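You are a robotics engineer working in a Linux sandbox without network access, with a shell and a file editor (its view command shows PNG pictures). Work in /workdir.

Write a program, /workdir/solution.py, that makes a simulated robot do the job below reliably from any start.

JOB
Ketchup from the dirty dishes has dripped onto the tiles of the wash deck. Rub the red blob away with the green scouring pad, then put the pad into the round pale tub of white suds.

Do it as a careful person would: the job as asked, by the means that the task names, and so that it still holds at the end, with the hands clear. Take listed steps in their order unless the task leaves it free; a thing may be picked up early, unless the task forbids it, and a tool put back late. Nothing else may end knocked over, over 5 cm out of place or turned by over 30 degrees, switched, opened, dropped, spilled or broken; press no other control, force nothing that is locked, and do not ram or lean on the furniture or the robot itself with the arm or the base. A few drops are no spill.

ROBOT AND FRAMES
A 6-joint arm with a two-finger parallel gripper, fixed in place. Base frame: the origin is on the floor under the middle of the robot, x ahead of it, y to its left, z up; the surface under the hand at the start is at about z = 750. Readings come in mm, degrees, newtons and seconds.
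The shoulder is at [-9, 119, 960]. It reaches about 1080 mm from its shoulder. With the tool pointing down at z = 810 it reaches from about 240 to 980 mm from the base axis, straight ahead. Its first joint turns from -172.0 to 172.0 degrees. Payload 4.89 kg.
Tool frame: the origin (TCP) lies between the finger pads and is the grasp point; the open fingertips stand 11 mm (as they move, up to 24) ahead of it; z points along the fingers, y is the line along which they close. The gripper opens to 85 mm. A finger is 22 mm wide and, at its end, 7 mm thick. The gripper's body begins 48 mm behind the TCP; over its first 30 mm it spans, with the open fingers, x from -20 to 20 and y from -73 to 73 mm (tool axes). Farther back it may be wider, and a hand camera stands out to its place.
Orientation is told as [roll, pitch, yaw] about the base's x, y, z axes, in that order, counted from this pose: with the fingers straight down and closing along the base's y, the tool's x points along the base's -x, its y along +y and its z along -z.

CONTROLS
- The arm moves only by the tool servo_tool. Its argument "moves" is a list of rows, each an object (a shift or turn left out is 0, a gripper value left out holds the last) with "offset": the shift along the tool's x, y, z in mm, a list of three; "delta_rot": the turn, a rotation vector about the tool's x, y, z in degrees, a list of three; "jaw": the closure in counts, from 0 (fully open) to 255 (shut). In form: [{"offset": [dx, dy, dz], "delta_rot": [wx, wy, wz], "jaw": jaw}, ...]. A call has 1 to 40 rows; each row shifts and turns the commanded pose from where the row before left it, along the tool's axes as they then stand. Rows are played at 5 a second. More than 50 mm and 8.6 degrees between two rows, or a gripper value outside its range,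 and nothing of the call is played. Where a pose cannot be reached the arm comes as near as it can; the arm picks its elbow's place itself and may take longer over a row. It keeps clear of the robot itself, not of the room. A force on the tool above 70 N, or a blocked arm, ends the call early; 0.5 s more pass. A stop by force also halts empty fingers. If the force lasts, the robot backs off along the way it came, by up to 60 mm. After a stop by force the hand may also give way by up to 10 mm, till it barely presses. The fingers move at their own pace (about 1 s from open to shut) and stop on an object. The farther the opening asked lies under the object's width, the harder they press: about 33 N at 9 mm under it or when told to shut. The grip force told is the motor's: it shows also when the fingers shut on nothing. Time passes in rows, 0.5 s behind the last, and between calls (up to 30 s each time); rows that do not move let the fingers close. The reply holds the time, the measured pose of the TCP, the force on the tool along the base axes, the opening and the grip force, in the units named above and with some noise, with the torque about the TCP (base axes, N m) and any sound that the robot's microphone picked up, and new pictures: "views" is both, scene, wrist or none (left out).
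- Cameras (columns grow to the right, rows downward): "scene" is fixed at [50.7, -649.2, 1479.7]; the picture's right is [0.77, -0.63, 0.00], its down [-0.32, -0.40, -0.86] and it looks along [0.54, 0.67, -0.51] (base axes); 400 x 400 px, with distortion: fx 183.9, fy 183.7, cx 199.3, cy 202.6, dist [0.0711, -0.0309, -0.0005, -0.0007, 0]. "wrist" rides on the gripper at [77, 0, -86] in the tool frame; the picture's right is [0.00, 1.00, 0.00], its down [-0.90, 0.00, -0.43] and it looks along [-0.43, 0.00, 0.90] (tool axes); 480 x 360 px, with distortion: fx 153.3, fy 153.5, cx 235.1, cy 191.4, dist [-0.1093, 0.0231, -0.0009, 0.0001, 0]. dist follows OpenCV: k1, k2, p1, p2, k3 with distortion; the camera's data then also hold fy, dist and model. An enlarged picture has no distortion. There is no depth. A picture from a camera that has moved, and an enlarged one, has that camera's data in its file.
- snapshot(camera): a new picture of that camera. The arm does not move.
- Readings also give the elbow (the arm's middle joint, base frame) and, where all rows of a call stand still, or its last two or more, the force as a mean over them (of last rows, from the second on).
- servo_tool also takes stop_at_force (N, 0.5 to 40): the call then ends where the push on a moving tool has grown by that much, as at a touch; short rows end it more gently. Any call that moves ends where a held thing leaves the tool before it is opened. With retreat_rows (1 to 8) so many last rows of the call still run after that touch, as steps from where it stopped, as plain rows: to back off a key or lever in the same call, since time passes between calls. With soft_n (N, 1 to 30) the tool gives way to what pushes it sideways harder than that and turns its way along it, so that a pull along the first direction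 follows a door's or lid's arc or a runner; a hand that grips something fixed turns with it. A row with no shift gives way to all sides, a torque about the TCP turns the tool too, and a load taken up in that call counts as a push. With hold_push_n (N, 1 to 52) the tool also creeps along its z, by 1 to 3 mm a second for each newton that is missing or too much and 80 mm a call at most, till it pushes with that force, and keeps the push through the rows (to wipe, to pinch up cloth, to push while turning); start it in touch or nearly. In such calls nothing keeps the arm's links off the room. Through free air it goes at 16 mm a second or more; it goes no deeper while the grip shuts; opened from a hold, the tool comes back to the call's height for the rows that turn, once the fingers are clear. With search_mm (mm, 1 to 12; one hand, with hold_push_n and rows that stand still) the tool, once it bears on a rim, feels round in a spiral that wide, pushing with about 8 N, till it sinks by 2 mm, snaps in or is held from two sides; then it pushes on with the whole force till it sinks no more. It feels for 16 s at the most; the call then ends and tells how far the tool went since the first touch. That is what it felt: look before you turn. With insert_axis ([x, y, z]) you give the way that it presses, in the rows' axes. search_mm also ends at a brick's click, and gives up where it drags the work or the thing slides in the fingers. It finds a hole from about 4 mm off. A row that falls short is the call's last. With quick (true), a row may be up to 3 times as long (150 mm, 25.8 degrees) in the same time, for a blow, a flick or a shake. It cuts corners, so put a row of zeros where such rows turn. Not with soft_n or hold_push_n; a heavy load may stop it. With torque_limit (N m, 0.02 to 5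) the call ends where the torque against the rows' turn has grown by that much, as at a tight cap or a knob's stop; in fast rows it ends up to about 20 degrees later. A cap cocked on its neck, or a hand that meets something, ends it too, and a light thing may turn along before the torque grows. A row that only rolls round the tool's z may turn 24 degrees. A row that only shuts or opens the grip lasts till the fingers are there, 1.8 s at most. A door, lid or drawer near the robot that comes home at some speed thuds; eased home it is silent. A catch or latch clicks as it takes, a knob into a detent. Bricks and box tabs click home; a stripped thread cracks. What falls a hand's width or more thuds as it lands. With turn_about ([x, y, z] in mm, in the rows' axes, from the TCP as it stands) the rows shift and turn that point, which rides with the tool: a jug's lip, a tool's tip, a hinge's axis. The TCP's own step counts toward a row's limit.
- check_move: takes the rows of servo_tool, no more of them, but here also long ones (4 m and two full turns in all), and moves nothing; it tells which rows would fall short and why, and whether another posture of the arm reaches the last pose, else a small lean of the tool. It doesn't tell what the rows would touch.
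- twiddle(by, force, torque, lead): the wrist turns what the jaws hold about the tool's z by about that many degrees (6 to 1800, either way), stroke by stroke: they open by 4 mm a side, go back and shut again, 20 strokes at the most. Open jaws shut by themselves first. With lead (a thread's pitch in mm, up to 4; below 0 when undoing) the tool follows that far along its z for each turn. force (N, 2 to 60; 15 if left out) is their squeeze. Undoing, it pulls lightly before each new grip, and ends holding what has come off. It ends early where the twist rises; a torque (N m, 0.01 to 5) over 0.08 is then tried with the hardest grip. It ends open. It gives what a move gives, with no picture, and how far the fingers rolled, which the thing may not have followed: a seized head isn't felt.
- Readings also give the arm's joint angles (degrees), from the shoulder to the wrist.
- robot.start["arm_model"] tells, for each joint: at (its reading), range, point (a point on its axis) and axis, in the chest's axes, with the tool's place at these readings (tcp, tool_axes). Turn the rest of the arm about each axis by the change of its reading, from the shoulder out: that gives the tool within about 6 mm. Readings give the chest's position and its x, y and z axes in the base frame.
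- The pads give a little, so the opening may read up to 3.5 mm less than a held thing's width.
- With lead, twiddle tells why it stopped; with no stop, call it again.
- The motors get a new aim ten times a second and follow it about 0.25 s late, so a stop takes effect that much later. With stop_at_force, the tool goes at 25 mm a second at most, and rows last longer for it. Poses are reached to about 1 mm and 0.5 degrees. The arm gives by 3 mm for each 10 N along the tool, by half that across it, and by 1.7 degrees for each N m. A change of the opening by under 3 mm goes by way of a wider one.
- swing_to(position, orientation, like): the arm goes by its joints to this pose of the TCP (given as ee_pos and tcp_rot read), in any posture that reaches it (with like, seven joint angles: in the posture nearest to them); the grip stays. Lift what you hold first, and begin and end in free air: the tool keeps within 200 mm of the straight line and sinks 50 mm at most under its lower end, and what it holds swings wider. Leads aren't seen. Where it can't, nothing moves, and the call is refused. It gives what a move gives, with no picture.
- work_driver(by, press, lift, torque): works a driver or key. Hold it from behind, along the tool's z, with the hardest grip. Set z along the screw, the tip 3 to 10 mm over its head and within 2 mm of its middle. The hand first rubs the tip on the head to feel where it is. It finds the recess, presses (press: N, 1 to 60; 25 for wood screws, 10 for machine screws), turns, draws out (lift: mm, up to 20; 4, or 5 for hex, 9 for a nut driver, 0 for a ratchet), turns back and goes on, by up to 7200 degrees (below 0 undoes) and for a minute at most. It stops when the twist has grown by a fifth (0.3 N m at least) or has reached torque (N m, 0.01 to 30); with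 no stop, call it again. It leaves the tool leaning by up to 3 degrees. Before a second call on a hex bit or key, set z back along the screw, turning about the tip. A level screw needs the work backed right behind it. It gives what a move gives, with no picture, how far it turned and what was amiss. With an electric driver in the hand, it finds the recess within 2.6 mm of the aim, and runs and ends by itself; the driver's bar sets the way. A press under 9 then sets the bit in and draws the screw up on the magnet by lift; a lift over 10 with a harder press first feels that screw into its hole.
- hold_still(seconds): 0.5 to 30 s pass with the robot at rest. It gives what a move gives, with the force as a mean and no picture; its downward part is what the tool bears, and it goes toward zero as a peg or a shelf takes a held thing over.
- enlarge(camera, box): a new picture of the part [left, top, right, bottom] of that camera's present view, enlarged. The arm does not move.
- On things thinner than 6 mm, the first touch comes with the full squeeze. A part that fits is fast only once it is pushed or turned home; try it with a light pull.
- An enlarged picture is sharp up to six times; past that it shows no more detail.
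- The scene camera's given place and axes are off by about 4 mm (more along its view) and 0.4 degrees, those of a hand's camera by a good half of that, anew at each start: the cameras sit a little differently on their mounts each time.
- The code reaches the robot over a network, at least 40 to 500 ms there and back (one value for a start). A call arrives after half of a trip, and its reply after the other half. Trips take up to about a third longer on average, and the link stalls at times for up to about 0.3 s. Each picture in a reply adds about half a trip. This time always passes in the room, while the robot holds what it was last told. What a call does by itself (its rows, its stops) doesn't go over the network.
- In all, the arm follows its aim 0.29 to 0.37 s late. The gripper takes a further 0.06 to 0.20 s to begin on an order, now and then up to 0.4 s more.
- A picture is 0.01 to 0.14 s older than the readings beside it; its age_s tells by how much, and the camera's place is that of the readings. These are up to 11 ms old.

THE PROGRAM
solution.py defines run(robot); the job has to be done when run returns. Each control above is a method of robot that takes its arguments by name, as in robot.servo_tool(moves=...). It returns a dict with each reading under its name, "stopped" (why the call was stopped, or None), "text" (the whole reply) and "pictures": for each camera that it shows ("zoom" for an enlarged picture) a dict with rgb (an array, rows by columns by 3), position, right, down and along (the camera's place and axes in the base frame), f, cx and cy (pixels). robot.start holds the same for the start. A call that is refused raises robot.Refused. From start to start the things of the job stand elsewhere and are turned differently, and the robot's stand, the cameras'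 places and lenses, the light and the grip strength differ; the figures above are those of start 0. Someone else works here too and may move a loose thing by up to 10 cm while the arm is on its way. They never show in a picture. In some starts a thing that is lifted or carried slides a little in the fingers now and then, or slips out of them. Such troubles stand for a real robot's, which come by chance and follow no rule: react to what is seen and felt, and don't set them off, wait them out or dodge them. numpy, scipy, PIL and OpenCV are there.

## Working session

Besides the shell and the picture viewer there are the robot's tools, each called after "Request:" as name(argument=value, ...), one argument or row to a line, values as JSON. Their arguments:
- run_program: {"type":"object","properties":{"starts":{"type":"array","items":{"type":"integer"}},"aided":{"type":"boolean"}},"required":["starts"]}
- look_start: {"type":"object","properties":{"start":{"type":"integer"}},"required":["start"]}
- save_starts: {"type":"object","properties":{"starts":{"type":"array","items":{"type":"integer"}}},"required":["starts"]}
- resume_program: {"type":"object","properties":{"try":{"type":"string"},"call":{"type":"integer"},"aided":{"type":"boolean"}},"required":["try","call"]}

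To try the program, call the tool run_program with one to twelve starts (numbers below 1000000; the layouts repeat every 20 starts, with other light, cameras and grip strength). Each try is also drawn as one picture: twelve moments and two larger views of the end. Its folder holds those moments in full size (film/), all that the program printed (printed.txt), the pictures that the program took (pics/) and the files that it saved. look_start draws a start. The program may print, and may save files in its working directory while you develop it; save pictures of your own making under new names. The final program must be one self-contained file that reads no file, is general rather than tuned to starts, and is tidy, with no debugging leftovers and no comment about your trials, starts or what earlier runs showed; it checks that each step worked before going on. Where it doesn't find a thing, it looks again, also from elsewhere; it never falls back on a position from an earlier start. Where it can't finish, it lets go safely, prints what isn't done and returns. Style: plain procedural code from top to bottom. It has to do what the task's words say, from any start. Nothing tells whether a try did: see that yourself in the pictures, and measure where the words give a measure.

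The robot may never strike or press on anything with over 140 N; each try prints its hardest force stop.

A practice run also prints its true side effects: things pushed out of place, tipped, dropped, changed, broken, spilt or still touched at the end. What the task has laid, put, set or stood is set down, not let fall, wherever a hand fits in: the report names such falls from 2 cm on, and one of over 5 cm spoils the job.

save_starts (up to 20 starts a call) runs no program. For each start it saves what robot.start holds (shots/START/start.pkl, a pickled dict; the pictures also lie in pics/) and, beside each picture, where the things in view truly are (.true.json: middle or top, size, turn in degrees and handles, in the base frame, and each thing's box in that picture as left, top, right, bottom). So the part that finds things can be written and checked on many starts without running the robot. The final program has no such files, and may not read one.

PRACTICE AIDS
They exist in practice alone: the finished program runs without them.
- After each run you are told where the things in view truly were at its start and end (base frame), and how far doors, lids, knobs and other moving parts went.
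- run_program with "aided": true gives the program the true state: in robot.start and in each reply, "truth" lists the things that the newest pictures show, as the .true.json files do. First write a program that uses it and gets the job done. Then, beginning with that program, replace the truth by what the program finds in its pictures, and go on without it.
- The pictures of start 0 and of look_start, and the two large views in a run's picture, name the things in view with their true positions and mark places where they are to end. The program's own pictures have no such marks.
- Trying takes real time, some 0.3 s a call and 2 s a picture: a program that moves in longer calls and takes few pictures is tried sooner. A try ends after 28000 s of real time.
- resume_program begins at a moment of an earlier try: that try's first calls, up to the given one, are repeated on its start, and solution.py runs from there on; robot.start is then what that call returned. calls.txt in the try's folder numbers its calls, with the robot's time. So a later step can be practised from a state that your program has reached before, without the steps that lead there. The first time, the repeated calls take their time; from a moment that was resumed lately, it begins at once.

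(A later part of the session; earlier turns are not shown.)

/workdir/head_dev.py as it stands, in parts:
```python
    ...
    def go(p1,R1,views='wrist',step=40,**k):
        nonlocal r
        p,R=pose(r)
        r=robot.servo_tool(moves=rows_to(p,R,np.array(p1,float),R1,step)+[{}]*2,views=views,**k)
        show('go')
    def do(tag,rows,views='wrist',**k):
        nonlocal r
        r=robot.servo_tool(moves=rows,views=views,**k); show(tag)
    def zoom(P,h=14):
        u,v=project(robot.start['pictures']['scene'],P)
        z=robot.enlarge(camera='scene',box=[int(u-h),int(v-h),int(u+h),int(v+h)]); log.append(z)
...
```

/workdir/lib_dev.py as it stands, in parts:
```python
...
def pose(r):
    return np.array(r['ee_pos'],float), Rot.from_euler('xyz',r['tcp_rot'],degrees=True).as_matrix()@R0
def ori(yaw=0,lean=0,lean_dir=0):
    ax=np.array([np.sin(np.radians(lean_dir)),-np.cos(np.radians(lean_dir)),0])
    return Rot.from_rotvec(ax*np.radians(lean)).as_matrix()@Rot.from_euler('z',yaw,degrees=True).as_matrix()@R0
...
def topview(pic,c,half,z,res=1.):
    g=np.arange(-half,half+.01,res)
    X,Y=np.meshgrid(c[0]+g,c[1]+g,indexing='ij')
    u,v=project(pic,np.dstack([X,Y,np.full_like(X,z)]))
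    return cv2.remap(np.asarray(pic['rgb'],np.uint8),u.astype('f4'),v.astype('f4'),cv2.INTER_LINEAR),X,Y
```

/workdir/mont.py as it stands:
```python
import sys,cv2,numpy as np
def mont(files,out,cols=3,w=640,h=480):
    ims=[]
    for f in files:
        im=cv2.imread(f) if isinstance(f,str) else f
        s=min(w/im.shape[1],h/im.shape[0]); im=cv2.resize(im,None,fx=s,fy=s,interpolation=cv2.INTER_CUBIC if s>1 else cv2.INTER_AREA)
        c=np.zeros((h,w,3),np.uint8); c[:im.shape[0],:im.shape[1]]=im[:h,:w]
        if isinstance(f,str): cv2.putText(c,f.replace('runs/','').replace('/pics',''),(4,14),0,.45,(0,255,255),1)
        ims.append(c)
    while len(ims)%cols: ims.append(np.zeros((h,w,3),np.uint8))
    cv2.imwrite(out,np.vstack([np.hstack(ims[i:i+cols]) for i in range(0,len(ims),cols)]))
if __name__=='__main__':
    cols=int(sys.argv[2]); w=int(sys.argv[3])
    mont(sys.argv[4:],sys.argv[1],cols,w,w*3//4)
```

```bash
cd /workdir; for s in 0 1; do cut -c1-170 runs/005_start$s/printed.txt | head -$((43-s*20)); echo; done;  python3 mont.py v/m.png 5 380 $(ls runs/005_start0/pics/*.png | tail -n +5 | head -35)
```

```text
go 3.8 [759.9, 57.9, 948.8] F [0.64, -0.13, -0.17] Tq [0.04, 0.0, -0.02] w 85.3 0.0 
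      [905.0, 155.0, 761.0] [[936.0, 171.0, 758.0], [883.0, 187.0, 760.0], [858.0, 150.0, 758.0], [929.0, 122.0, 759.0]] 775.0
blob [693.49444444  50.19074074] 540 24.0 28.0
go 6.5 [901.7, 156.5, 831.0] F [0.74, 0.29, -0.36] Tq [-0.06, 0.0, -0.03] w 85.3 0.0 
      [905.0, 155.0, 761.0] [[936.0, 171.0, 758.0], [883.0, 187.0, 760.0], [858.0, 150.0, 758.0], [929.0, 122.0, 759.0]] 775.0
go 8.7 [900.8, 155.0, 778.9] F [0.14, 0.09, -0.03] Tq [-0.04, -0.02, -0.04] w 85.3 0.1 
      [905.0, 155.0, 761.0] [[936.0, 171.0, 758.0], [883.0, 187.0, 760.0], [858.0, 150.0, 758.0], [929.0, 122.0, 759.0]] 775.0
jaw90 10.8 [900.8, 154.9, 779.0] F [-0.14, -0.21, 0.16] Tq [0.02, -0.01, 0.0] w 55.6 0.8 
      [903.0, 152.0, 761.0] [[945.0, 142.0, 759.0], [883.0, 184.0, 764.0], [857.0, 147.0, 760.0], [928.0, 118.0, 761.0]] 775.0
jaw110 12.6 [900.8, 154.9, 779.2] F [0.06, 0.05, 0.64] Tq [0.02, -0.01, -0.01] w 49.1 1.9 
      [903.0, 152.0, 761.0] [[945.0, 142.0, 759.0], [883.0, 185.0, 763.0], [857.0, 148.0, 759.0], [927.0, 119.0, 760.0]] 775.0
jaw130 14.5 [900.8, 155.0, 778.9] F [0.05, 0.22, 0.89] Tq [0.01, -0.01, 0.03] w 42.0 3.0 
      [903.0, 153.0, 760.0] [[938.0, 161.0, 762.0], [883.0, 185.0, 763.0], [857.0, 148.0, 758.0], [934.0, 121.0, 766.0]] 775.0
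jaw150 16.3 [900.8, 155.1, 779.3] F [0.2, 0.5, 1.02] Tq [0.04, -0.01, -0.01] w 35.9 4.2 
      [904.0, 153.0, 760.0] [[938.0, 162.0, 762.0], [880.0, 183.0, 760.0], [858.0, 147.0, 758.0], [934.0, 121.0, 766.0]] 776.0
jaw165 18.0 [900.8, 155.3, 778.8] F [0.24, 0.76, 1.43] Tq [0.0, 0.0, -0.02] w 31.8 4.7 
      [904.0, 153.0, 761.0] [[946.0, 142.0, 761.0], [880.0, 183.0, 760.0], [858.0, 147.0, 757.0], [933.0, 121.0, 767.0]] 776.0
go 21.1 [903.8, 154.5, 839.3] F [-0.27, -0.12, 0.09] Tq [0.01, -0.01, 0.01] w 30.6 1.9 
      [906.0, 156.0, 809.0] [[947.0, 153.0, 804.0], [878.0, 181.0, 811.0], [861.0, 145.0, 815.0], [934.0, 127.0, 810.0]] 825.0
go 25.1 [694.5, 49.9, 839.9] F [-0.37, -0.33, -0.1] Tq [-0.03, 0.04, -0.02] w 30.6 2.4 
      [697.0, 52.0, 810.0] [[738.0, 48.0, 805.0], [669.0, 76.0, 811.0], [652.0, 41.0, 815.0], [725.0, 23.0, 811.0]] 826.0
go 27.1 [693.3, 49.8, 794.5] F [0.22, -0.16, 0.08] Tq [0.01, 0.0, 0.04] w 30.6 2.8 
      [696.0, 52.0, 765.0] [[728.0, 65.0, 759.0], [668.0, 76.0, 765.0], [651.0, 41.0, 769.0], [724.0, 23.0, 768.0]] 781.0
go 29.2 [692.7, 50.4, 786.4] F [-0.67, -0.07, 2.7] Tq [0.02, -0.01, 0.01] w 30.9 3.0 
      [696.0, 52.0, 762.0] [[728.0, 65.0, 760.0], [668.0, 77.0, 760.0], [650.0, 41.0, 762.0], [723.0, 22.0, 764.0]] 777.0
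go 31.0 [693.1, 50.7, 782.0] F [-0.7, 0.62, 5.53] Tq [0.09, -0.07, 0.0] w 30.9 3.7 
      [696.0, 52.0, 760.0] [[738.0, 48.0, 758.0], [672.0, 79.0, 763.0], [650.0, 42.0, 761.0], [723.0, 22.0, 761.0]] 775.0
go 32.8 [693.9, 50.4, 779.2] F [-1.45, 1.33, 8.88] Tq [0.13, -0.04, 0.02] w 31.5 4.0 
      [697.0, 52.0, 760.0] [[739.0, 48.0, 757.0], [669.0, 77.0, 760.0], [651.0, 43.0, 761.0], [724.0, 22.0, 759.0]] 775.0
go 34.5 [694.1, 50.4, 778.3] F [-1.61, 1.75, 13.56] Tq [0.26, -0.07, -0.01] w 31.5 4.9 
      [697.0, 52.0, 759.0] [[739.0, 48.0, 757.0], [669.0, 77.0, 760.0], [651.0, 43.0, 761.0], [731.0, 26.0, 764.0]] 775.0
go 36.3 [693.3, 50.1, 777.4] F [-0.94, 3.09, 19.64] Tq [0.38, -0.16, 0.0] w 32.1 6.3 
      [696.0, 52.0, 759.0] [[739.0, 48.0, 757.0], [673.0, 79.0, 762.0], [651.0, 43.0, 760.0], [731.0, 25.0, 764.0]] 774.0
rub 40.7 [693.1, 48.8, 782.5] F [1.78, -0.73, 3.74] Tq [0.01, -0.07, -0.03] w 31.1 3.7 
      [698.0, 48.0, 761.0] [[728.0, 66.0, 758.0], [675.0, 76.0, 759.0], [652.0, 41.0, 758.0], [729.0, 20.0, 771.0]] 777.0
go 43.2 [692.2, 50.7, 828.0] F [-0.22, 0.53, 0.18] Tq [0.01, -0.01, 0.02] w 30.8 2.0 
      [695.0, 53.0, 798.0] [[726.0, 65.0, 789.0], [667.0, 77.0, 799.0], [650.0, 42.0, 804.0], [730.0, 29.0, 801.0]] 814.0
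go 45.4 [763.3, 50.8, 850.6] F [0.34, -0.18, -0.07] Tq [0.0, 0.02, 0.02] w 30.8 2.7 
      [766.0, 53.0, 821.0] [[798.0, 65.0, 812.0], [738.0, 77.0, 821.0], [721.0, 42.0, 826.0], [802.0, 29.0, 824.0]] 836.0
go 48.0 [695.3, 49.6, 794.0] F [-0.02, 0.41, 0.0] Tq [0.01, -0.03, -0.02] w 30.8 1.8 
      [699.0, 52.0, 765.0] [[732.0, 64.0, 760.0], [671.0, 76.0, 761.0], [653.0, 41.0, 766.0], [727.0, 22.0, 769.0]] 781.0
go 50.0 [694.6, 50.3, 786.9] F [0.2, 0.1, 2.2] Tq [0.08, -0.01, -0.01] w 31.4 3.1 stopped in row 6: the force on the tool changed by
      [698.0, 52.0, 762.0] [[728.0, 71.0, 756.0], [673.0, 78.0, 763.0], [653.0, 42.0, 761.0], [725.0, 22.0, 765.0]] 778.0

go 3.1 [761.9, 60.0, 949.9] F [0.41, 0.74, 0.05] Tq [-0.01, 0.03, -0.01] w 85.1 0.1 
      [905.0, 205.0, 761.0] [[936.0, 221.0, 758.0], [883.0, 237.0, 760.0], [858.0, 200.0, 758.0], [929.0, 172.0, 759.0]] 775.0
blob [704.45299145 104.11111111] 117 20.0 29.0
go 5.6 [899.1, 204.5, 826.9] F [0.29, 0.67, -0.16] Tq [0.02, 0.01, 0.01] w 85.1 0.0 
      [905.0, 205.0, 761.0] [[936.0, 221.0, 758.0], [883.0, 237.0, 760.0], [858.0, 200.0, 758.0], [929.0, 172.0, 759.0]] 775.0
go 7.5 [902.2, 203.5, 780.0] F [0.3, -0.12, 0.08] Tq [0.01, 0.04, 0.05] w 85.1 0.1 
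      [905.0, 205.0, 761.0] [[936.0, 221.0, 758.0], [883.0, 237.0, 760.0], [858.0, 200.0, 758.0], [929.0, 172.0, 759.0]] 775.0
jaw90 13.6 [902.2, 203.4, 780.1] F [-0.01, 0.02, 0.45] Tq [-0.03, 0.01, 0.0] w 55.6 0.7 
      [902.0, 201.0, 761.0] [[934.0, 216.0, 756.0], [882.0, 234.0, 764.0], [856.0, 197.0, 760.0], [926.0, 168.0, 760.0]] 775.0
jaw110 15.1 [902.2, 203.4, 780.4] F [-0.16, -0.08, 1.03] Tq [-0.01, -0.01, 0.03] w 46.5 2.3 
      [903.0, 202.0, 760.0] [[934.0, 217.0, 756.0], [882.0, 234.0, 764.0], [856.0, 197.0, 759.0], [934.0, 171.0, 765.0]] 775.0
jaw130 16.5 [902.3, 203.5, 780.5] F [-0.02, 0.13, 1.31] Tq [0.02, 0.03, 0.01] w 39.5 3.3 
      [903.0, 202.0, 760.0] [[937.0, 211.0, 761.0], [882.0, 234.0, 763.0], [856.0, 197.0, 758.0], [934.0, 171.0, 764.0]] 775.0
jaw150 18.0 [902.3, 203.7, 780.2] F [0.0, 0.44, 1.77] Tq [0.02, 0.02, 0.0] w 34.8 4.1 
      [903.0, 202.0, 760.0] [[937.0, 212.0, 761.0], [879.0, 232.0, 761.0], [857.0, 196.0, 758.0], [933.0, 172.0, 764.0]] 775.0
jaw165 19.5 [902.6, 203.9, 781.1] F [0.29, 0.37, 2.08] Tq [0.05, -0.01, 0.0] w 29.1 5.1 
      [903.0, 202.0, 760.0] [[943.0, 200.0, 762.0], [879.0, 232.0, 761.0], [857.0, 195.0, 758.0], [933.0, 172.0, 765.0]] 776.0
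go 21.2 [901.5, 206.0, 815.5] F [-0.4, 0.7, 0.5] Tq [0.0, 0.01, -0.01] w 30.4 0.0 stopped in row 6: the held thing left the tool; th
      [902.0, 207.0, 761.0] [[928.0, 231.0, 758.0], [872.0, 231.0, 760.0], [859.0, 189.0, 758.0], [941.0, 187.0, 764.0]] 775.0
go 24.7 [704.8, 105.2, 839.2] F [-0.37, -0.01, -0.1] Tq [-0.03, 0.02, -0.02] w 30.4 0.0 
      [902.0, 207.0, 761.0] [[928.0, 231.0, 758.0], [872.0, 231.0, 760.0], [859.0, 189.0, 758.0], [941.0, 187.0, 764.0]] 775.0
go 26.4 [704.9, 103.6, 795.6] F [-0.21, 0.26, -0.03] Tq [0.04, 0.0, 0.0] w 30.4 0.0 
      [902.0, 207.0, 761.0] [[928.0, 231.0, 758.0], [872.0, 231.0, 760.0], [859.0, 189.0, 758.0], [941.0, 187.0, 764.0]] 775.0
```

View /workdir/v/m.png

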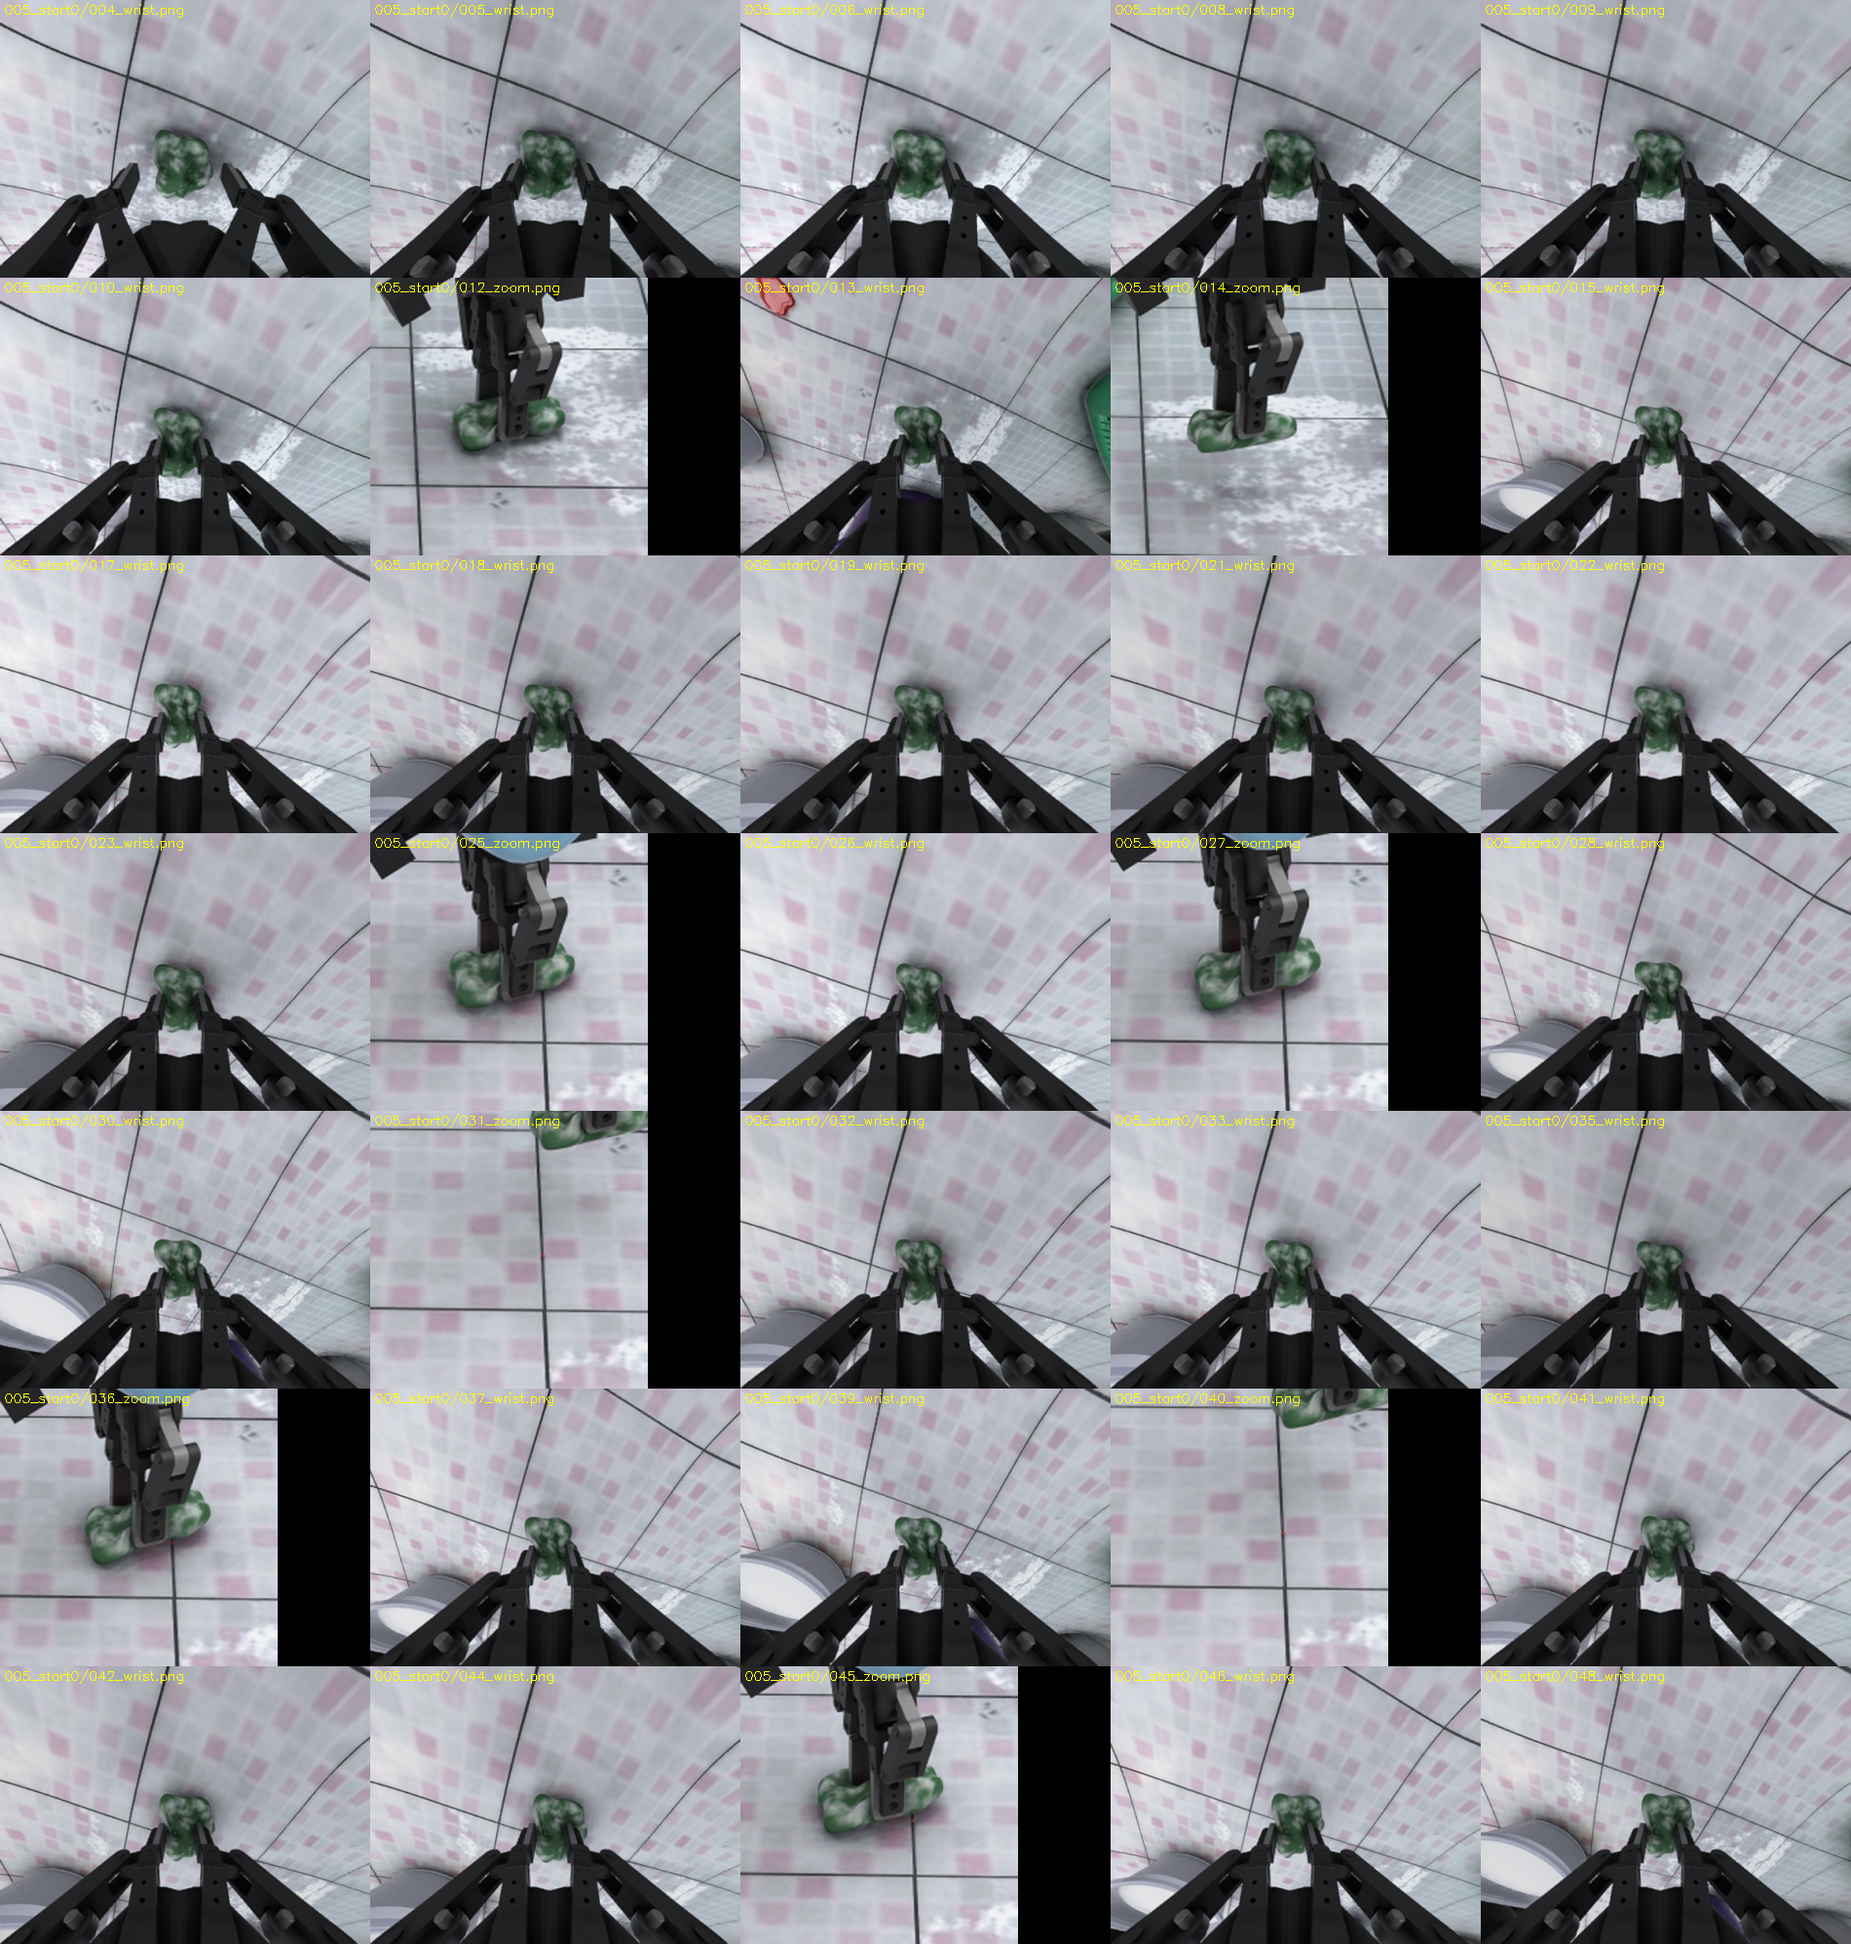

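```bash
cd /workdir; cat lib_dev.py head_dev.py > solution.py; cat >> solution.py <<'EOF'
    def padpose():
        t=T['scouring pad']; c=np.array(t['centre']); K=np.array(t['corners'])[:,:2]
        return c
    R=ori(-20)
    c0=c.copy()
    def goz(p1,**k):
        go(p1,R,views='none',**k)
        p,_=pose(r)
        if np.linalg.norm(p-p1)>0.8: go(p1,R,views='none')
    for z,j in ((775,165),(775,190),(775,215),(776.5,190),(775,255)):
        c=padpose()
        go([c[0]-3,c[1],830],R)
        im,X,Y=topview(r['pictures']['wrist'],c,70,762); im=im.astype(float)
        m=((im[...,1]>1.15*im[...,0])&(im[...,1]>1.1*im[...,2])&(im[...,1]>40)).astype('u1')
        m=cv2.morphologyEx(m,cv2.MORPH_CLOSE,np.ones((7,7)))
        cs=max(cv2.findContours(m,0,1)[0],key=cv2.contourArea); mm=cv2.moments(cs)
        yaw=np.degrees(.5*np.arctan2(2*mm['mu11'],mm['mu02']-mm['mu20'])); R=ori(yaw)
        go([c[0]-3,c[1],830],R,views='none')
        print('=====',z,j,'yaw',yaw)
        goz(np.array([c[0]-3,c[1],z]),step=12)
        do('jaw',[{'jaw':int(k)} for k in np.linspace(70,j,8)]+[{}]*2)
        go([c[0]-3,c[1],800],R,step=5)
        print('  RES',z,j,np.array(T['scouring pad']['centre'])-pose(r)[0],r['gripper_width'],r['grip_force'])
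        zoom(c+[0,0,30])
        if r['grip_force']>.5 and r['gripper_width']>3:
            go([c0[0]-3,c0[1],795],R,step=5,views='none')
            go([c0[0]-3,c0[1],770],R,step=3,stop_at_force=3)
            rows=[{}]*2+[{'offset':[10,0,0]}]*2+[{'offset':[-10,0,0]}]*4+[{'offset':[10,0,0]}]*2+[{'offset':[0,10,0]}]*2+[{'offset':[0,-10,0]}]*4+[{'offset':[0,10,0]}]*2+[{}]*2
            do('rub',rows,hold_push_n=4)
            go([c0[0]-3,c0[1],800],R,step=5)
            print('  RES2',z,j,np.array(T['scouring pad']['centre'])-pose(r)[0],r['gripper_width'],r['grip_force'])
            go([c0[0]-3,c0[1],780],R,step=5,views='none')
        do('open',[{'jaw':int(k)} for k in np.linspace(j,0,6)]+[{}]*2,views='none')
        p,_=pose(r)
        go([p[0],p[1],830],R)
EOF
```

```text
(no output)
```

Request:
run_program(
  starts=[0,1,2],
  aided=true,
)

```text
start 0: the program ran to its end; ended at 176 s after 70 calls; force stops 0; side effects: none; picture: runs/006_start0/film.png
truly, at the start (base frame, mm): scouring pad middle [905.0, 155.0, 761.0]; soap tub middle [784.0, -229.0, 787.0], turned -2.0 degrees
truly, at the end (base frame, mm): scouring pad middle [901.0, 152.0, 761.0]; soap tub middle [784.0, -229.0, 787.0], turned -2.0 degrees; ladle middle [1074.0, 90.0, 854.0], turned -84.0 degrees; wash basin middle [1160.0, 13.0, 805.0], turned -90.0 degrees; deep plate middle [1169.0, -2.0, 844.0], turned -90.0 degrees; deep plate middle [1169.0, -2.0, 848.0], turned -79.0 degrees; mixing bowl middle [1169.0, -2.0, 803.0], turned -90.0 degrees
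.3] F [-0.2, 0.12, -0.46] Tq [0.02, -0.02, 0.01] w 84.7 0.1 
      [901.0, 152.0, 761.0] [[939.0, 133.0, 759.0], [889.0, 189.0, 760.0], [855.0, 159.0, 758.0], [917.0, 114.0, 759.0]] 775.0
===== 775 255 yaw -39.717837924024884
go 149.6 [897.5, 151.8, 775.1] F [0.16, -0.1, -0.2] Tq [-0.02, 0.02, 0.01] w 84.7 0.0 
      [901.0, 152.0, 761.0] [[939.0, 133.0, 759.0], [889.0, 189.0, 760.0], [855.0, 159.0, 758.0], [917.0, 114.0, 759.0]] 775.0
jaw 154.1 [897.2, 151.1, 775.2] F [0.18, 0.25, 0.43] Tq [0.0, 0.0, 0.03] w 8.7 32.3 
      [898.0, 149.0, 767.0] [[937.0, 127.0, 771.0], [876.0, 182.0, 772.0], [859.0, 159.0, 758.0], [915.0, 112.0, 774.0]] 786.0
go 156.4 [897.5, 151.8, 800.2] F [0.02, -0.17, 0.04] Tq [0.01, 0.0, -0.02] w 8.7 32.4 
      [899.0, 150.0, 792.0] [[937.0, 128.0, 795.0], [876.0, 182.0, 797.0], [860.0, 160.0, 783.0], [916.0, 113.0, 799.0]] 811.0
  RES 775 255 [ 1.5 -1.8 -8.2] 8.7 32.4
go 158.5 [901.5, 155.0, 794.9] F [-0.02, -0.05, -0.17] Tq [0.02, 0.02, 0.02] w 8.7 31.8 
      [903.0, 153.0, 787.0] [[941.0, 131.0, 790.0], [880.0, 186.0, 791.0], [864.0, 163.0, 778.0], [919.0, 116.0, 794.0]] 806.0
go 161.1 [902.9, 155.2, 774.4] F [0.1, -0.3, 0.5] Tq [0.02, 0.03, 0.0] w 8.7 31.4 stopped in row 10: the force on the tool changed b
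      [904.0, 153.0, 766.0] [[943.0, 131.0, 770.0], [881.0, 186.0, 771.0], [865.0, 163.0, 757.0], [921.0, 116.0, 774.0]] 785.0
rub 166.1 [902.9, 154.8, 774.4] F [-1.24, -1.29, 3.74] Tq [0.0, 0.04, 0.0] w 8.7 32.2 
      [904.0, 153.0, 766.0] [[943.0, 131.0, 769.0], [882.0, 185.0, 771.0], [865.0, 163.0, 757.0], [921.0, 116.0, 774.0]] 785.0
go 168.7 [902.1, 155.5, 798.1] F [0.05, -0.01, -0.16] Tq [0.0, 0.01, 0.0] w 8.7 32.3 
      [903.0, 153.0, 790.0] [[942.0, 132.0, 793.0], [881.0, 186.0, 794.0], [864.0, 164.0, 781.0], [920.0, 117.0, 797.0]] 808.0
  RES2 775 255 [ 0.9 -2.5 -8.1] 8.7 32.3
go 170.8 [902.0, 154.5, 780.5] F [-0.07, -0.2, -0.34] Tq [0.03, -0.01, 0.01] w 8.7 32.1 
      [903.0, 152.0, 773.0] [[942.0, 131.0, 775.0], [880.0, 185.0, 777.0], [864.0, 163.0, 764.0], [920.0, 116.0, 779.0]] 791.0
open 174.4 [901.6, 154.6, 780.0] F [-0.06, -0.07, 0.02] Tq [-0.03, -0.03, 0.0] w 85.2 0.0 
      [901.0, 152.0, 761.0] [[937.0, 131.0, 759.0], [890.0, 189.0, 760.0], [855.0, 161.0, 758.0], [914.0, 113.0, 759.0]] 775.0
go 176.1 [901.7, 154.8, 829.9] F [-0.21, -0.15, 0.54] Tq [0.05, -0.02, 0.01] w 85.2 0.0 
      [901.0, 152.0, 761.0] [[937.0, 131.0, 759.0], [890.0, 189.0, 760.0], [855.0, 161.0, 758.0], [914.0, 113.0, 759.0]] 775.0

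start 1: the program ran to its end; ended at 159 s after 71 calls; force stops 0; side effects: none; picture: runs/006_start1/film.png
truly, at the start (base frame, mm): scouring pad middle [905.0, 205.0, 761.0]; soap tub middle [884.0, -54.0, 787.0], turned -96.0 degrees
truly, at the end (base frame, mm): scouring pad middle [902.0, 201.0, 761.0]; soap tub middle [884.0, -54.0, 787.0], turned -96.0 degrees; wash basin middle [1160.0, 63.0, 805.0], turned -90.0 degrees; deep plate middle [1169.0, 48.0, 844.0], turned -90.0 degrees; deep plate middle [1169.0, 48.0, 848.0], turned -79.0 degrees; mixing bowl middle [1169.0, 48.0, 803.0], turned -90.0 degrees
 132.2 [898.7, 202.2, 776.0] F [0.33, 0.07, -0.07] Tq [0.0, 0.01, -0.02] w 85.5 0.2 
      [901.0, 202.0, 761.0] [[935.0, 211.0, 758.0], [886.0, 237.0, 760.0], [855.0, 206.0, 758.0], [926.0, 166.0, 764.0]] 775.0
go 133.4 [897.2, 202.3, 775.0] F [-0.1, 0.26, -0.05] Tq [-0.01, 0.06, -0.01] w 85.5 0.1 
      [901.0, 202.0, 761.0] [[935.0, 211.0, 758.0], [886.0, 237.0, 760.0], [855.0, 206.0, 758.0], [926.0, 166.0, 764.0]] 775.0
jaw 139.0 [897.2, 202.6, 774.4] F [0.05, 0.03, 0.17] Tq [0.0, 0.02, 0.0] w 10.6 22.0 
      [899.0, 199.0, 767.0] [[938.0, 178.0, 772.0], [881.0, 230.0, 767.0], [860.0, 206.0, 755.0], [916.0, 163.0, 770.0]] 785.0
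go 141.3 [897.8, 201.4, 800.0] F [-0.23, -0.15, 0.05] Tq [0.02, -0.02, 0.0] w 10.6 22.5 
      [900.0, 198.0, 792.0] [[939.0, 177.0, 798.0], [881.0, 229.0, 792.0], [861.0, 205.0, 780.0], [917.0, 162.0, 795.0]] 811.0
  RES 775 255 [ 2.2 -3.4 -8. ] 10.6 22.5
go 142.8 [901.9, 204.7, 795.2] F [-0.12, 0.1, -0.25] Tq [0.02, -0.03, -0.01] w 10.6 22.1 
      [904.0, 202.0, 788.0] [[943.0, 180.0, 793.0], [886.0, 232.0, 788.0], [865.0, 209.0, 775.0], [921.0, 165.0, 790.0]] 806.0
go 145.3 [901.9, 204.9, 774.4] F [-0.2, 0.1, 0.6] Tq [-0.01, 0.04, 0.01] w 10.6 22.4 stopped in row 10: the force on the tool changed b
      [904.0, 202.0, 767.0] [[943.0, 180.0, 772.0], [885.0, 232.0, 767.0], [865.0, 208.0, 755.0], [921.0, 165.0, 769.0]] 785.0
rub 150.0 [901.4, 203.7, 774.3] F [-2.0, -1.32, 4.46] Tq [-0.04, 0.02, -0.06] w 10.6 22.0 
      [903.0, 201.0, 767.0] [[942.0, 179.0, 772.0], [885.0, 231.0, 767.0], [864.0, 207.0, 755.0], [921.0, 164.0, 769.0]] 785.0
go 152.3 [903.0, 206.2, 799.5] F [-0.19, 0.14, 0.22] Tq [-0.01, 0.0, 0.01] w 10.6 21.9 
      [905.0, 203.0, 792.0] [[944.0, 181.0, 797.0], [886.0, 233.0, 792.0], [866.0, 210.0, 780.0], [922.0, 166.0, 794.0]] 810.0
  RES2 775 255 [ 2.  -3.2 -7.5] 10.6 21.9
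go 154.2 [901.3, 204.9, 779.8] F [0.15, 0.32, -0.17] Tq [0.02, 0.01, 0.0] w 10.6 22.4 
      [903.0, 202.0, 772.0] [[942.0, 180.0, 778.0], [885.0, 232.0, 772.0], [864.0, 209.0, 760.0], [920.0, 165.0, 775.0]] 791.0
open 157.6 [901.3, 204.9, 779.8] F [-0.07, 0.14, -0.05] Tq [0.01, -0.04, -0.03] w 85.2 0.2 
      [902.0, 201.0, 761.0] [[937.0, 205.0, 758.0], [892.0, 238.0, 760.0], [856.0, 211.0, 758.0], [922.0, 162.0, 764.0]] 775.0
go 159.0 [900.7, 205.6, 831.2] F [-0.03, 0.19, 0.11] Tq [-0.01, 0.0, 0.03] w 85.2 0.0 
      [902.0, 201.0, 761.0] [[937.0, 205.0, 758.0], [892.0, 238.0, 760.0], [856.0, 211.0, 758.0], [922.0, 162.0, 764.0]] 775.0

start 2: the program ran to its end; ended at 194 s after 71 calls; force stops 0; side effects: none; picture: runs/006_start2/film.png
truly, at the start (base frame, mm): scouring pad middle [905.0, 205.0, 761.0]; soap tub middle [818.0, -130.0, 787.0], turned 16.0 degrees
truly, at the end (base frame, mm): scouring pad middle [904.0, 203.0, 761.0]; soap tub middle [818.0, -130.0, 787.0], turned 16.0 degrees; wash basin middle [1160.0, 63.0, 805.0], turned -90.0 degrees; deep plate middle [1169.0, 48.0, 848.0], turned -79.0 degrees
720647980153032
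go 161.4 [905.6, 208.7, 775.8] F [0.12, -0.13, -0.02] Tq [0.0, 0.03, 0.01] w 85.2 0.0 
      [908.0, 209.0, 761.0] [[941.0, 222.0, 758.0], [889.0, 242.0, 760.0], [861.0, 207.0, 758.0], [931.0, 174.0, 759.0]] 775.0
go 163.0 [904.4, 209.4, 774.5] F [-0.07, -0.09, -0.07] Tq [0.01, -0.04, 0.01] w 85.2 0.0 
      [908.0, 209.0, 761.0] [[941.0, 222.0, 758.0], [889.0, 242.0, 760.0], [861.0, 207.0, 758.0], [931.0, 174.0, 759.0]] 775.0
jaw 168.3 [904.0, 209.4, 774.8] F [0.05, 0.01, 0.25] Tq [0.01, 0.01, 0.04] w 8.1 38.2 
      [907.0, 206.0, 767.0] [[948.0, 189.0, 773.0], [884.0, 234.0, 767.0], [866.0, 213.0, 760.0], [927.0, 172.0, 770.0]] 786.0
go 171.2 [905.5, 207.5, 799.6] F [-0.19, 0.26, 0.02] Tq [-0.02, 0.03, 0.03] w 8.1 38.2 
      [908.0, 204.0, 792.0] [[949.0, 188.0, 798.0], [885.0, 232.0, 792.0], [868.0, 211.0, 785.0], [929.0, 170.0, 795.0]] 810.0
  RES 775 255 [ 2.5 -3.5 -7.6] 8.1 38.2
go 173.8 [901.8, 205.8, 794.7] F [0.27, -0.17, 0.24] Tq [0.03, -0.02, 0.02] w 8.1 38.4 
      [904.0, 203.0, 787.0] [[945.0, 186.0, 793.0], [882.0, 230.0, 787.0], [864.0, 209.0, 780.0], [925.0, 169.0, 790.0]] 806.0
go 176.6 [902.3, 205.0, 774.3] F [0.4, -0.5, 0.8] Tq [0.0, 0.0, 0.01] w 8.1 38.6 stopped in row 10: the force on the tool changed b
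      [905.0, 202.0, 767.0] [[946.0, 185.0, 773.0], [873.0, 227.0, 772.0], [865.0, 208.0, 760.0], [926.0, 168.0, 769.0]] 785.0
rub 181.8 [901.9, 203.6, 774.2] F [-0.98, -1.89, 3.8] Tq [-0.07, 0.06, 0.02] w 8.1 38.7 
      [904.0, 200.0, 767.0] [[946.0, 184.0, 773.0], [872.0, 225.0, 772.0], [864.0, 206.0, 760.0], [925.0, 166.0, 769.0]] 785.0
go 184.7 [901.9, 205.2, 798.9] F [-0.04, -0.15, 0.06] Tq [0.01, 0.01, 0.02] w 8.1 38.6 
      [904.0, 202.0, 791.0] [[945.0, 185.0, 798.0], [882.0, 229.0, 791.0], [864.0, 209.0, 784.0], [925.0, 168.0, 794.0]] 810.0
  RES2 775 255 [ 2.1 -3.2 -7.9] 8.1 38.6
go 187.4 [902.7, 205.6, 779.1] F [0.07, -0.22, -0.04] Tq [0.0, 0.0, 0.0] w 8.1 38.7 
      [905.0, 203.0, 772.0] [[946.0, 186.0, 778.0], [882.0, 230.0, 772.0], [865.0, 209.0, 765.0], [926.0, 169.0, 774.0]] 790.0
open 191.4 [903.3, 206.6, 779.2] F [-0.01, 0.01, 0.12] Tq [0.0, 0.03, 0.01] w 85.4 0.0 
      [904.0, 203.0, 761.0] [[938.0, 214.0, 758.0], [888.0, 237.0, 760.0], [858.0, 204.0, 758.0], [932.0, 168.0, 764.0]] 775.0
go 193.3 [903.3, 206.3, 830.9] F [-0.14, -0.09, 0.3] Tq [0.0, 0.0, 0.0] w 85.4 0.0 
      [904.0, 203.0, 761.0] [[938.0, 214.0, 758.0], [888.0, 237.0, 760.0], [858.0, 204.0, 758.0], [932.0, 168.0, 764.0]] 775.0
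```

```bash
cd /workdir; for s in 0 1 2; do grep -E '^(==|  RES|jaw|rub)|stopped' runs/006_start$s/printed.txt | cut -c1-170; echo; done;  python3 mont.py v/m.png 5 380 runs/006_start?/pics/*zoom.png
```

```text
===== 775 165 yaw -24.1675231887513
jaw 16.9 [902.2, 155.4, 775.3] F [0.0, 0.17, 0.32] Tq [0.04, 0.01, 0.01] w 31.2 4.6 
  RES 775 165 [  1.4  -2.5 -12.9] 30.7 4.3
go 23.9 [902.3, 155.6, 773.7] F [0.8, 0.7, 1.0] Tq [-0.02, 0.01, 0.0] w 31.0 4.4 stopped in row 10: the force on the tool changed b
rub 28.8 [902.7, 154.8, 773.4] F [-1.06, -1.64, 3.87] Tq [-0.02, 0.02, -0.01] w 30.8 4.1 
  RES2 775 165 [  1.6  -2.9 -12.6] 30.8 4.8
===== 775 190 yaw -28.578418723227628
jaw 54.8 [899.2, 152.4, 775.1] F [0.05, 0.13, 0.31] Tq [0.04, 0.04, 0.01] w 23.0 6.9 
  RES 775 190 [ 1.9 -3.  -8.9] 22.7 6.0
go 62.0 [902.2, 156.0, 774.1] F [-0.2, 0.0, 1.0] Tq [0.02, 0.02, 0.03] w 22.7 6.8 stopped in row 10: the force on the tool changed b
rub 66.9 [902.0, 155.3, 774.0] F [-1.64, -1.96, 4.81] Tq [0.01, -0.03, -0.02] w 22.6 5.6 
  RES2 775 190 [ 1.4 -2.4 -9.5] 22.7 6.2
===== 775 215 yaw -25.969526668989094
jaw 88.5 [903.1, 158.3, 775.6] F [0.16, 0.18, 0.27] Tq [-0.01, -0.01, -0.04] w 15.8 10.4 
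  RES 775 215 [ 1.5 -2.5 -9. ] 15.8 10.8
go 95.6 [901.5, 155.6, 774.3] F [-0.2, 0.3, 1.4] Tq [-0.03, -0.01, -0.03] w 15.8 10.4 stopped in row 10: the force on the tool changed b
rub 100.6 [901.2, 154.7, 774.1] F [-1.65, -2.34, 5.52] Tq [-0.09, 0.07, -0.01] w 15.8 11.0 
  RES2 775 215 [ 1.7 -2.2 -8.7] 15.8 10.5
===== 776.5 190 yaw -35.69617530037099
jaw 122.4 [899.9, 149.5, 777.0] F [0.09, 0.4, 0.65] Tq [-0.01, 0.03, 0.0] w 24.0 7.4 
  RES 776.5 190 [  1.1  -1.9 -10.7] 23.6 5.6
go 129.5 [902.0, 154.8, 774.0] F [0.0, 0.2, 0.8] Tq [0.01, 0.01, 0.02] w 23.6 5.6 stopped in row 10: the force on the tool changed b
rub 134.5 [902.2, 154.5, 774.0] F [-1.24, -1.57, 4.83] Tq [0.05, -0.04, 0.01] w 23.2 5.1 
  RES2 776.5 190 [  0.9  -2.2 -11.2] 23.4 6.1
===== 775 255 yaw -39.717837924024884
jaw 154.1 [897.2, 151.1, 775.2] F [0.18, 0.25, 0.43] Tq [0.0, 0.0, 0.03] w 8.7 32.3 
  RES 775 255 [ 1.5 -1.8 -8.2] 8.7 32.4
go 161.1 [902.9, 155.2, 774.4] F [0.1, -0.3, 0.5] Tq [0.02, 0.03, 0.0] w 8.7 31.4 stopped in row 10: the force on the tool changed b
rub 166.1 [902.9, 154.8, 774.4] F [-1.24, -1.29, 3.74] Tq [0.0, 0.04, 0.0] w 8.7 32.2 
  RES2 775 255 [ 0.9 -2.5 -8.1] 8.7 32.3

===== 775 165 yaw -23.953421095114265
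jaw 14.1 [902.4, 205.1, 775.0] F [0.03, 0.16, 0.24] Tq [-0.01, -0.01, 0.01] w 28.6 5.1 
  RES 775 165 [  0.9  -2.5 -11.7] 28.6 5.0
go 20.4 [902.3, 205.8, 773.7] F [-0.5, 0.9, 1.0] Tq [0.0, 0.0, 0.01] w 28.6 5.1 stopped in row 10: the force on the tool changed b
rub 25.1 [902.6, 205.3, 773.5] F [-1.15, -2.0, 3.23] Tq [-0.08, -0.02, 0.01] w 28.6 5.4 
  RES2 775 165 [  0.9  -2.4 -11.6] 28.6 5.3
===== 775 190 yaw -23.65166327445709
jaw 45.2 [899.4, 201.7, 775.2] F [-0.12, 0.11, 0.24] Tq [-0.01, 0.02, -0.04] w 24.9 4.8 
  RES 775 190 [ 2.  -2.3 -9.6] 23.2 5.6
go 51.4 [902.4, 206.6, 774.2] F [0.0, -0.1, -0.1] Tq [-0.05, 0.0, 0.0] w 23.2 6.1 stopped in row 10: the force on the tool changed b
rub 56.0 [902.8, 205.8, 773.9] F [-1.18, -1.66, 3.2] Tq [-0.06, 0.02, -0.03] w 23.4 6.4 
  RES2 775 190 [ 1.7 -2.1 -9.6] 22.9 5.6
===== 775 215 yaw -23.219580055140362
jaw 75.8 [905.8, 208.9, 774.9] F [0.03, 0.06, 0.36] Tq [0.02, -0.01, 0.0] w 15.8 9.9 
  RES 775 215 [ 1.1 -2.  -9.3] 15.8 11.1
go 82.2 [902.8, 205.9, 774.3] F [-0.4, -0.5, 0.5] Tq [0.0, -0.01, 0.0] w 15.8 11.0 stopped in row 10: the force on the tool changed b
rub 86.8 [902.5, 204.7, 774.2] F [-1.17, -1.39, 4.01] Tq [-0.08, 0.07, 0.02] w 16.2 11.4 
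  RES2 775 215 [ 2.2 -2.5 -8.9] 15.8 11.2
===== 776.5 190 yaw -31.75551539328127
jaw 106.8 [899.7, 201.4, 777.0] F [0.13, 0.5, 1.02] Tq [0.01, -0.03, 0.0] w 23.8 5.0 
  RES 776.5 190 [  1.2  -2.  -11.4] 22.8 5.3
go 113.8 [901.8, 204.3, 774.5] F [0.5, 0.1, 1.4] Tq [0.07, -0.04, 0.0] w 23.1 5.1 stopped in row 10: the force on the tool changed b
rub 118.5 [901.3, 203.1, 774.0] F [-1.22, -2.17, 4.71] Tq [-0.04, 0.08, 0.0] w 22.8 5.5 
  RES2 776.5 190 [  1.1  -1.9 -10.8] 22.8 5.7
===== 775 255 yaw -34.557288982016715
jaw 139.0 [897.2, 202.6, 774.4] F [0.05, 0.03, 0.17] Tq [0.0, 0.02, 0.0] w 10.6 22.0 
  RES 775 255 [ 2.2 -3.4 -8. ] 10.6 22.5
go 145.3 [901.9, 204.9, 774.4] F [-0.2, 0.1, 0.6] Tq [-0.01, 0.04, 0.01] w 10.6 22.4 stopped in row 10: the force on the tool changed b
rub 150.0 [901.4, 203.7, 774.3] F [-2.0, -1.32, 4.46] Tq [-0.04, 0.02, -0.06] w 10.6 22.0 
  RES2 775 255 [ 2.  -3.2 -7.5] 10.6 21.9

===== 775 165 yaw -24.324224819093036
jaw 17.7 [901.7, 204.5, 775.8] F [0.06, 0.21, 0.29] Tq [0.0, 0.0, -0.01] w 31.3 5.0 
  RES 775 165 [  1.5  -2.8 -14. ] 30.9 4.9
go 25.9 [902.0, 205.3, 773.6] F [-0.4, 0.2, 1.6] Tq [0.02, 0.02, 0.0] w 31.3 4.6 stopped in row 10: the force on the tool changed b
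rub 31.1 [902.4, 204.4, 773.3] F [-0.73, -1.72, 3.72] Tq [-0.04, 0.02, 0.01] w 31.0 4.6 
  RES2 775 165 [  2.1  -2.8 -13.5] 31.0 4.3
===== 775 190 yaw -35.25629199189636
jaw 55.8 [900.3, 201.8, 775.4] F [0.07, 0.08, 0.22] Tq [-0.01, 0.04, 0.01] w 24.0 5.1 
  RES 775 190 [ 1.4 -2.2 -9.7] 22.2 5.8
go 63.7 [902.4, 205.5, 774.0] F [0.5, -0.5, 0.5] Tq [-0.01, -0.02, -0.02] w 22.2 6.0 stopped in row 10: the force on the tool changed b
rub 69.0 [902.1, 204.8, 774.0] F [-1.41, -1.49, 3.63] Tq [-0.11, 0.09, -0.02] w 22.9 7.2 
  RES2 775 190 [ 1.3 -2.3 -9.5] 22.2 5.9
===== 775 215 yaw -34.550534268841794
jaw 93.1 [896.8, 202.2, 775.2] F [-0.04, 0.03, 0.22] Tq [0.0, 0.0, 0.0] w 15.2 10.6 
  RES 775 215 [ 1.9 -2.3 -8. ] 15.2 10.7
go 101.2 [901.9, 205.6, 774.4] F [-0.1, -0.3, 0.7] Tq [0.01, -0.01, 0.02] w 15.2 11.4 stopped in row 10: the force on the tool changed b
rub 106.4 [901.6, 204.5, 774.0] F [-1.21, -1.28, 3.42] Tq [-0.01, 0.02, 0.01] w 15.2 10.1 
  RES2 775 215 [ 2.1 -1.9 -7.5] 15.2 10.4
===== 776.5 190 yaw -26.445275346346964
jaw 130.8 [899.0, 203.8, 777.1] F [0.09, 0.22, 0.43] Tq [0.02, -0.02, -0.02] w 22.7 7.8 
  RES 776.5 190 [  2.2  -2.6 -10.2] 22.4 5.8
go 138.9 [901.8, 204.7, 774.0] F [-0.4, 0.2, 0.8] Tq [-0.05, 0.01, 0.0] w 22.4 6.0 stopped in row 10: the force on the tool changed b
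rub 144.2 [902.2, 203.9, 774.1] F [-0.99, -1.23, 3.6] Tq [-0.07, 0.04, -0.05] w 22.9 6.8 
  RES2 776.5 190 [  1.9  -3.2 -10.4] 22.6 5.6
===== 775 255 yaw -26.720647980153032
jaw 168.3 [904.0, 209.4, 774.8] F [0.05, 0.01, 0.25] Tq [0.01, 0.01, 0.04] w 8.1 38.2 
  RES 775 255 [ 2.5 -3.5 -7.6] 8.1 38.2
go 176.6 [902.3, 205.0, 774.3] F [0.4, -0.5, 0.8] Tq [0.0, 0.0, 0.01] w 8.1 38.6 stopped in row 10: the force on the tool changed b
rub 181.8 [901.9, 203.6, 774.2] F [-0.98, -1.89, 3.8] Tq [-0.07, 0.06, 0.02] w 8.1 38.7 
  RES2 775 255 [ 2.1 -3.2 -7.9] 8.1 38.6
```

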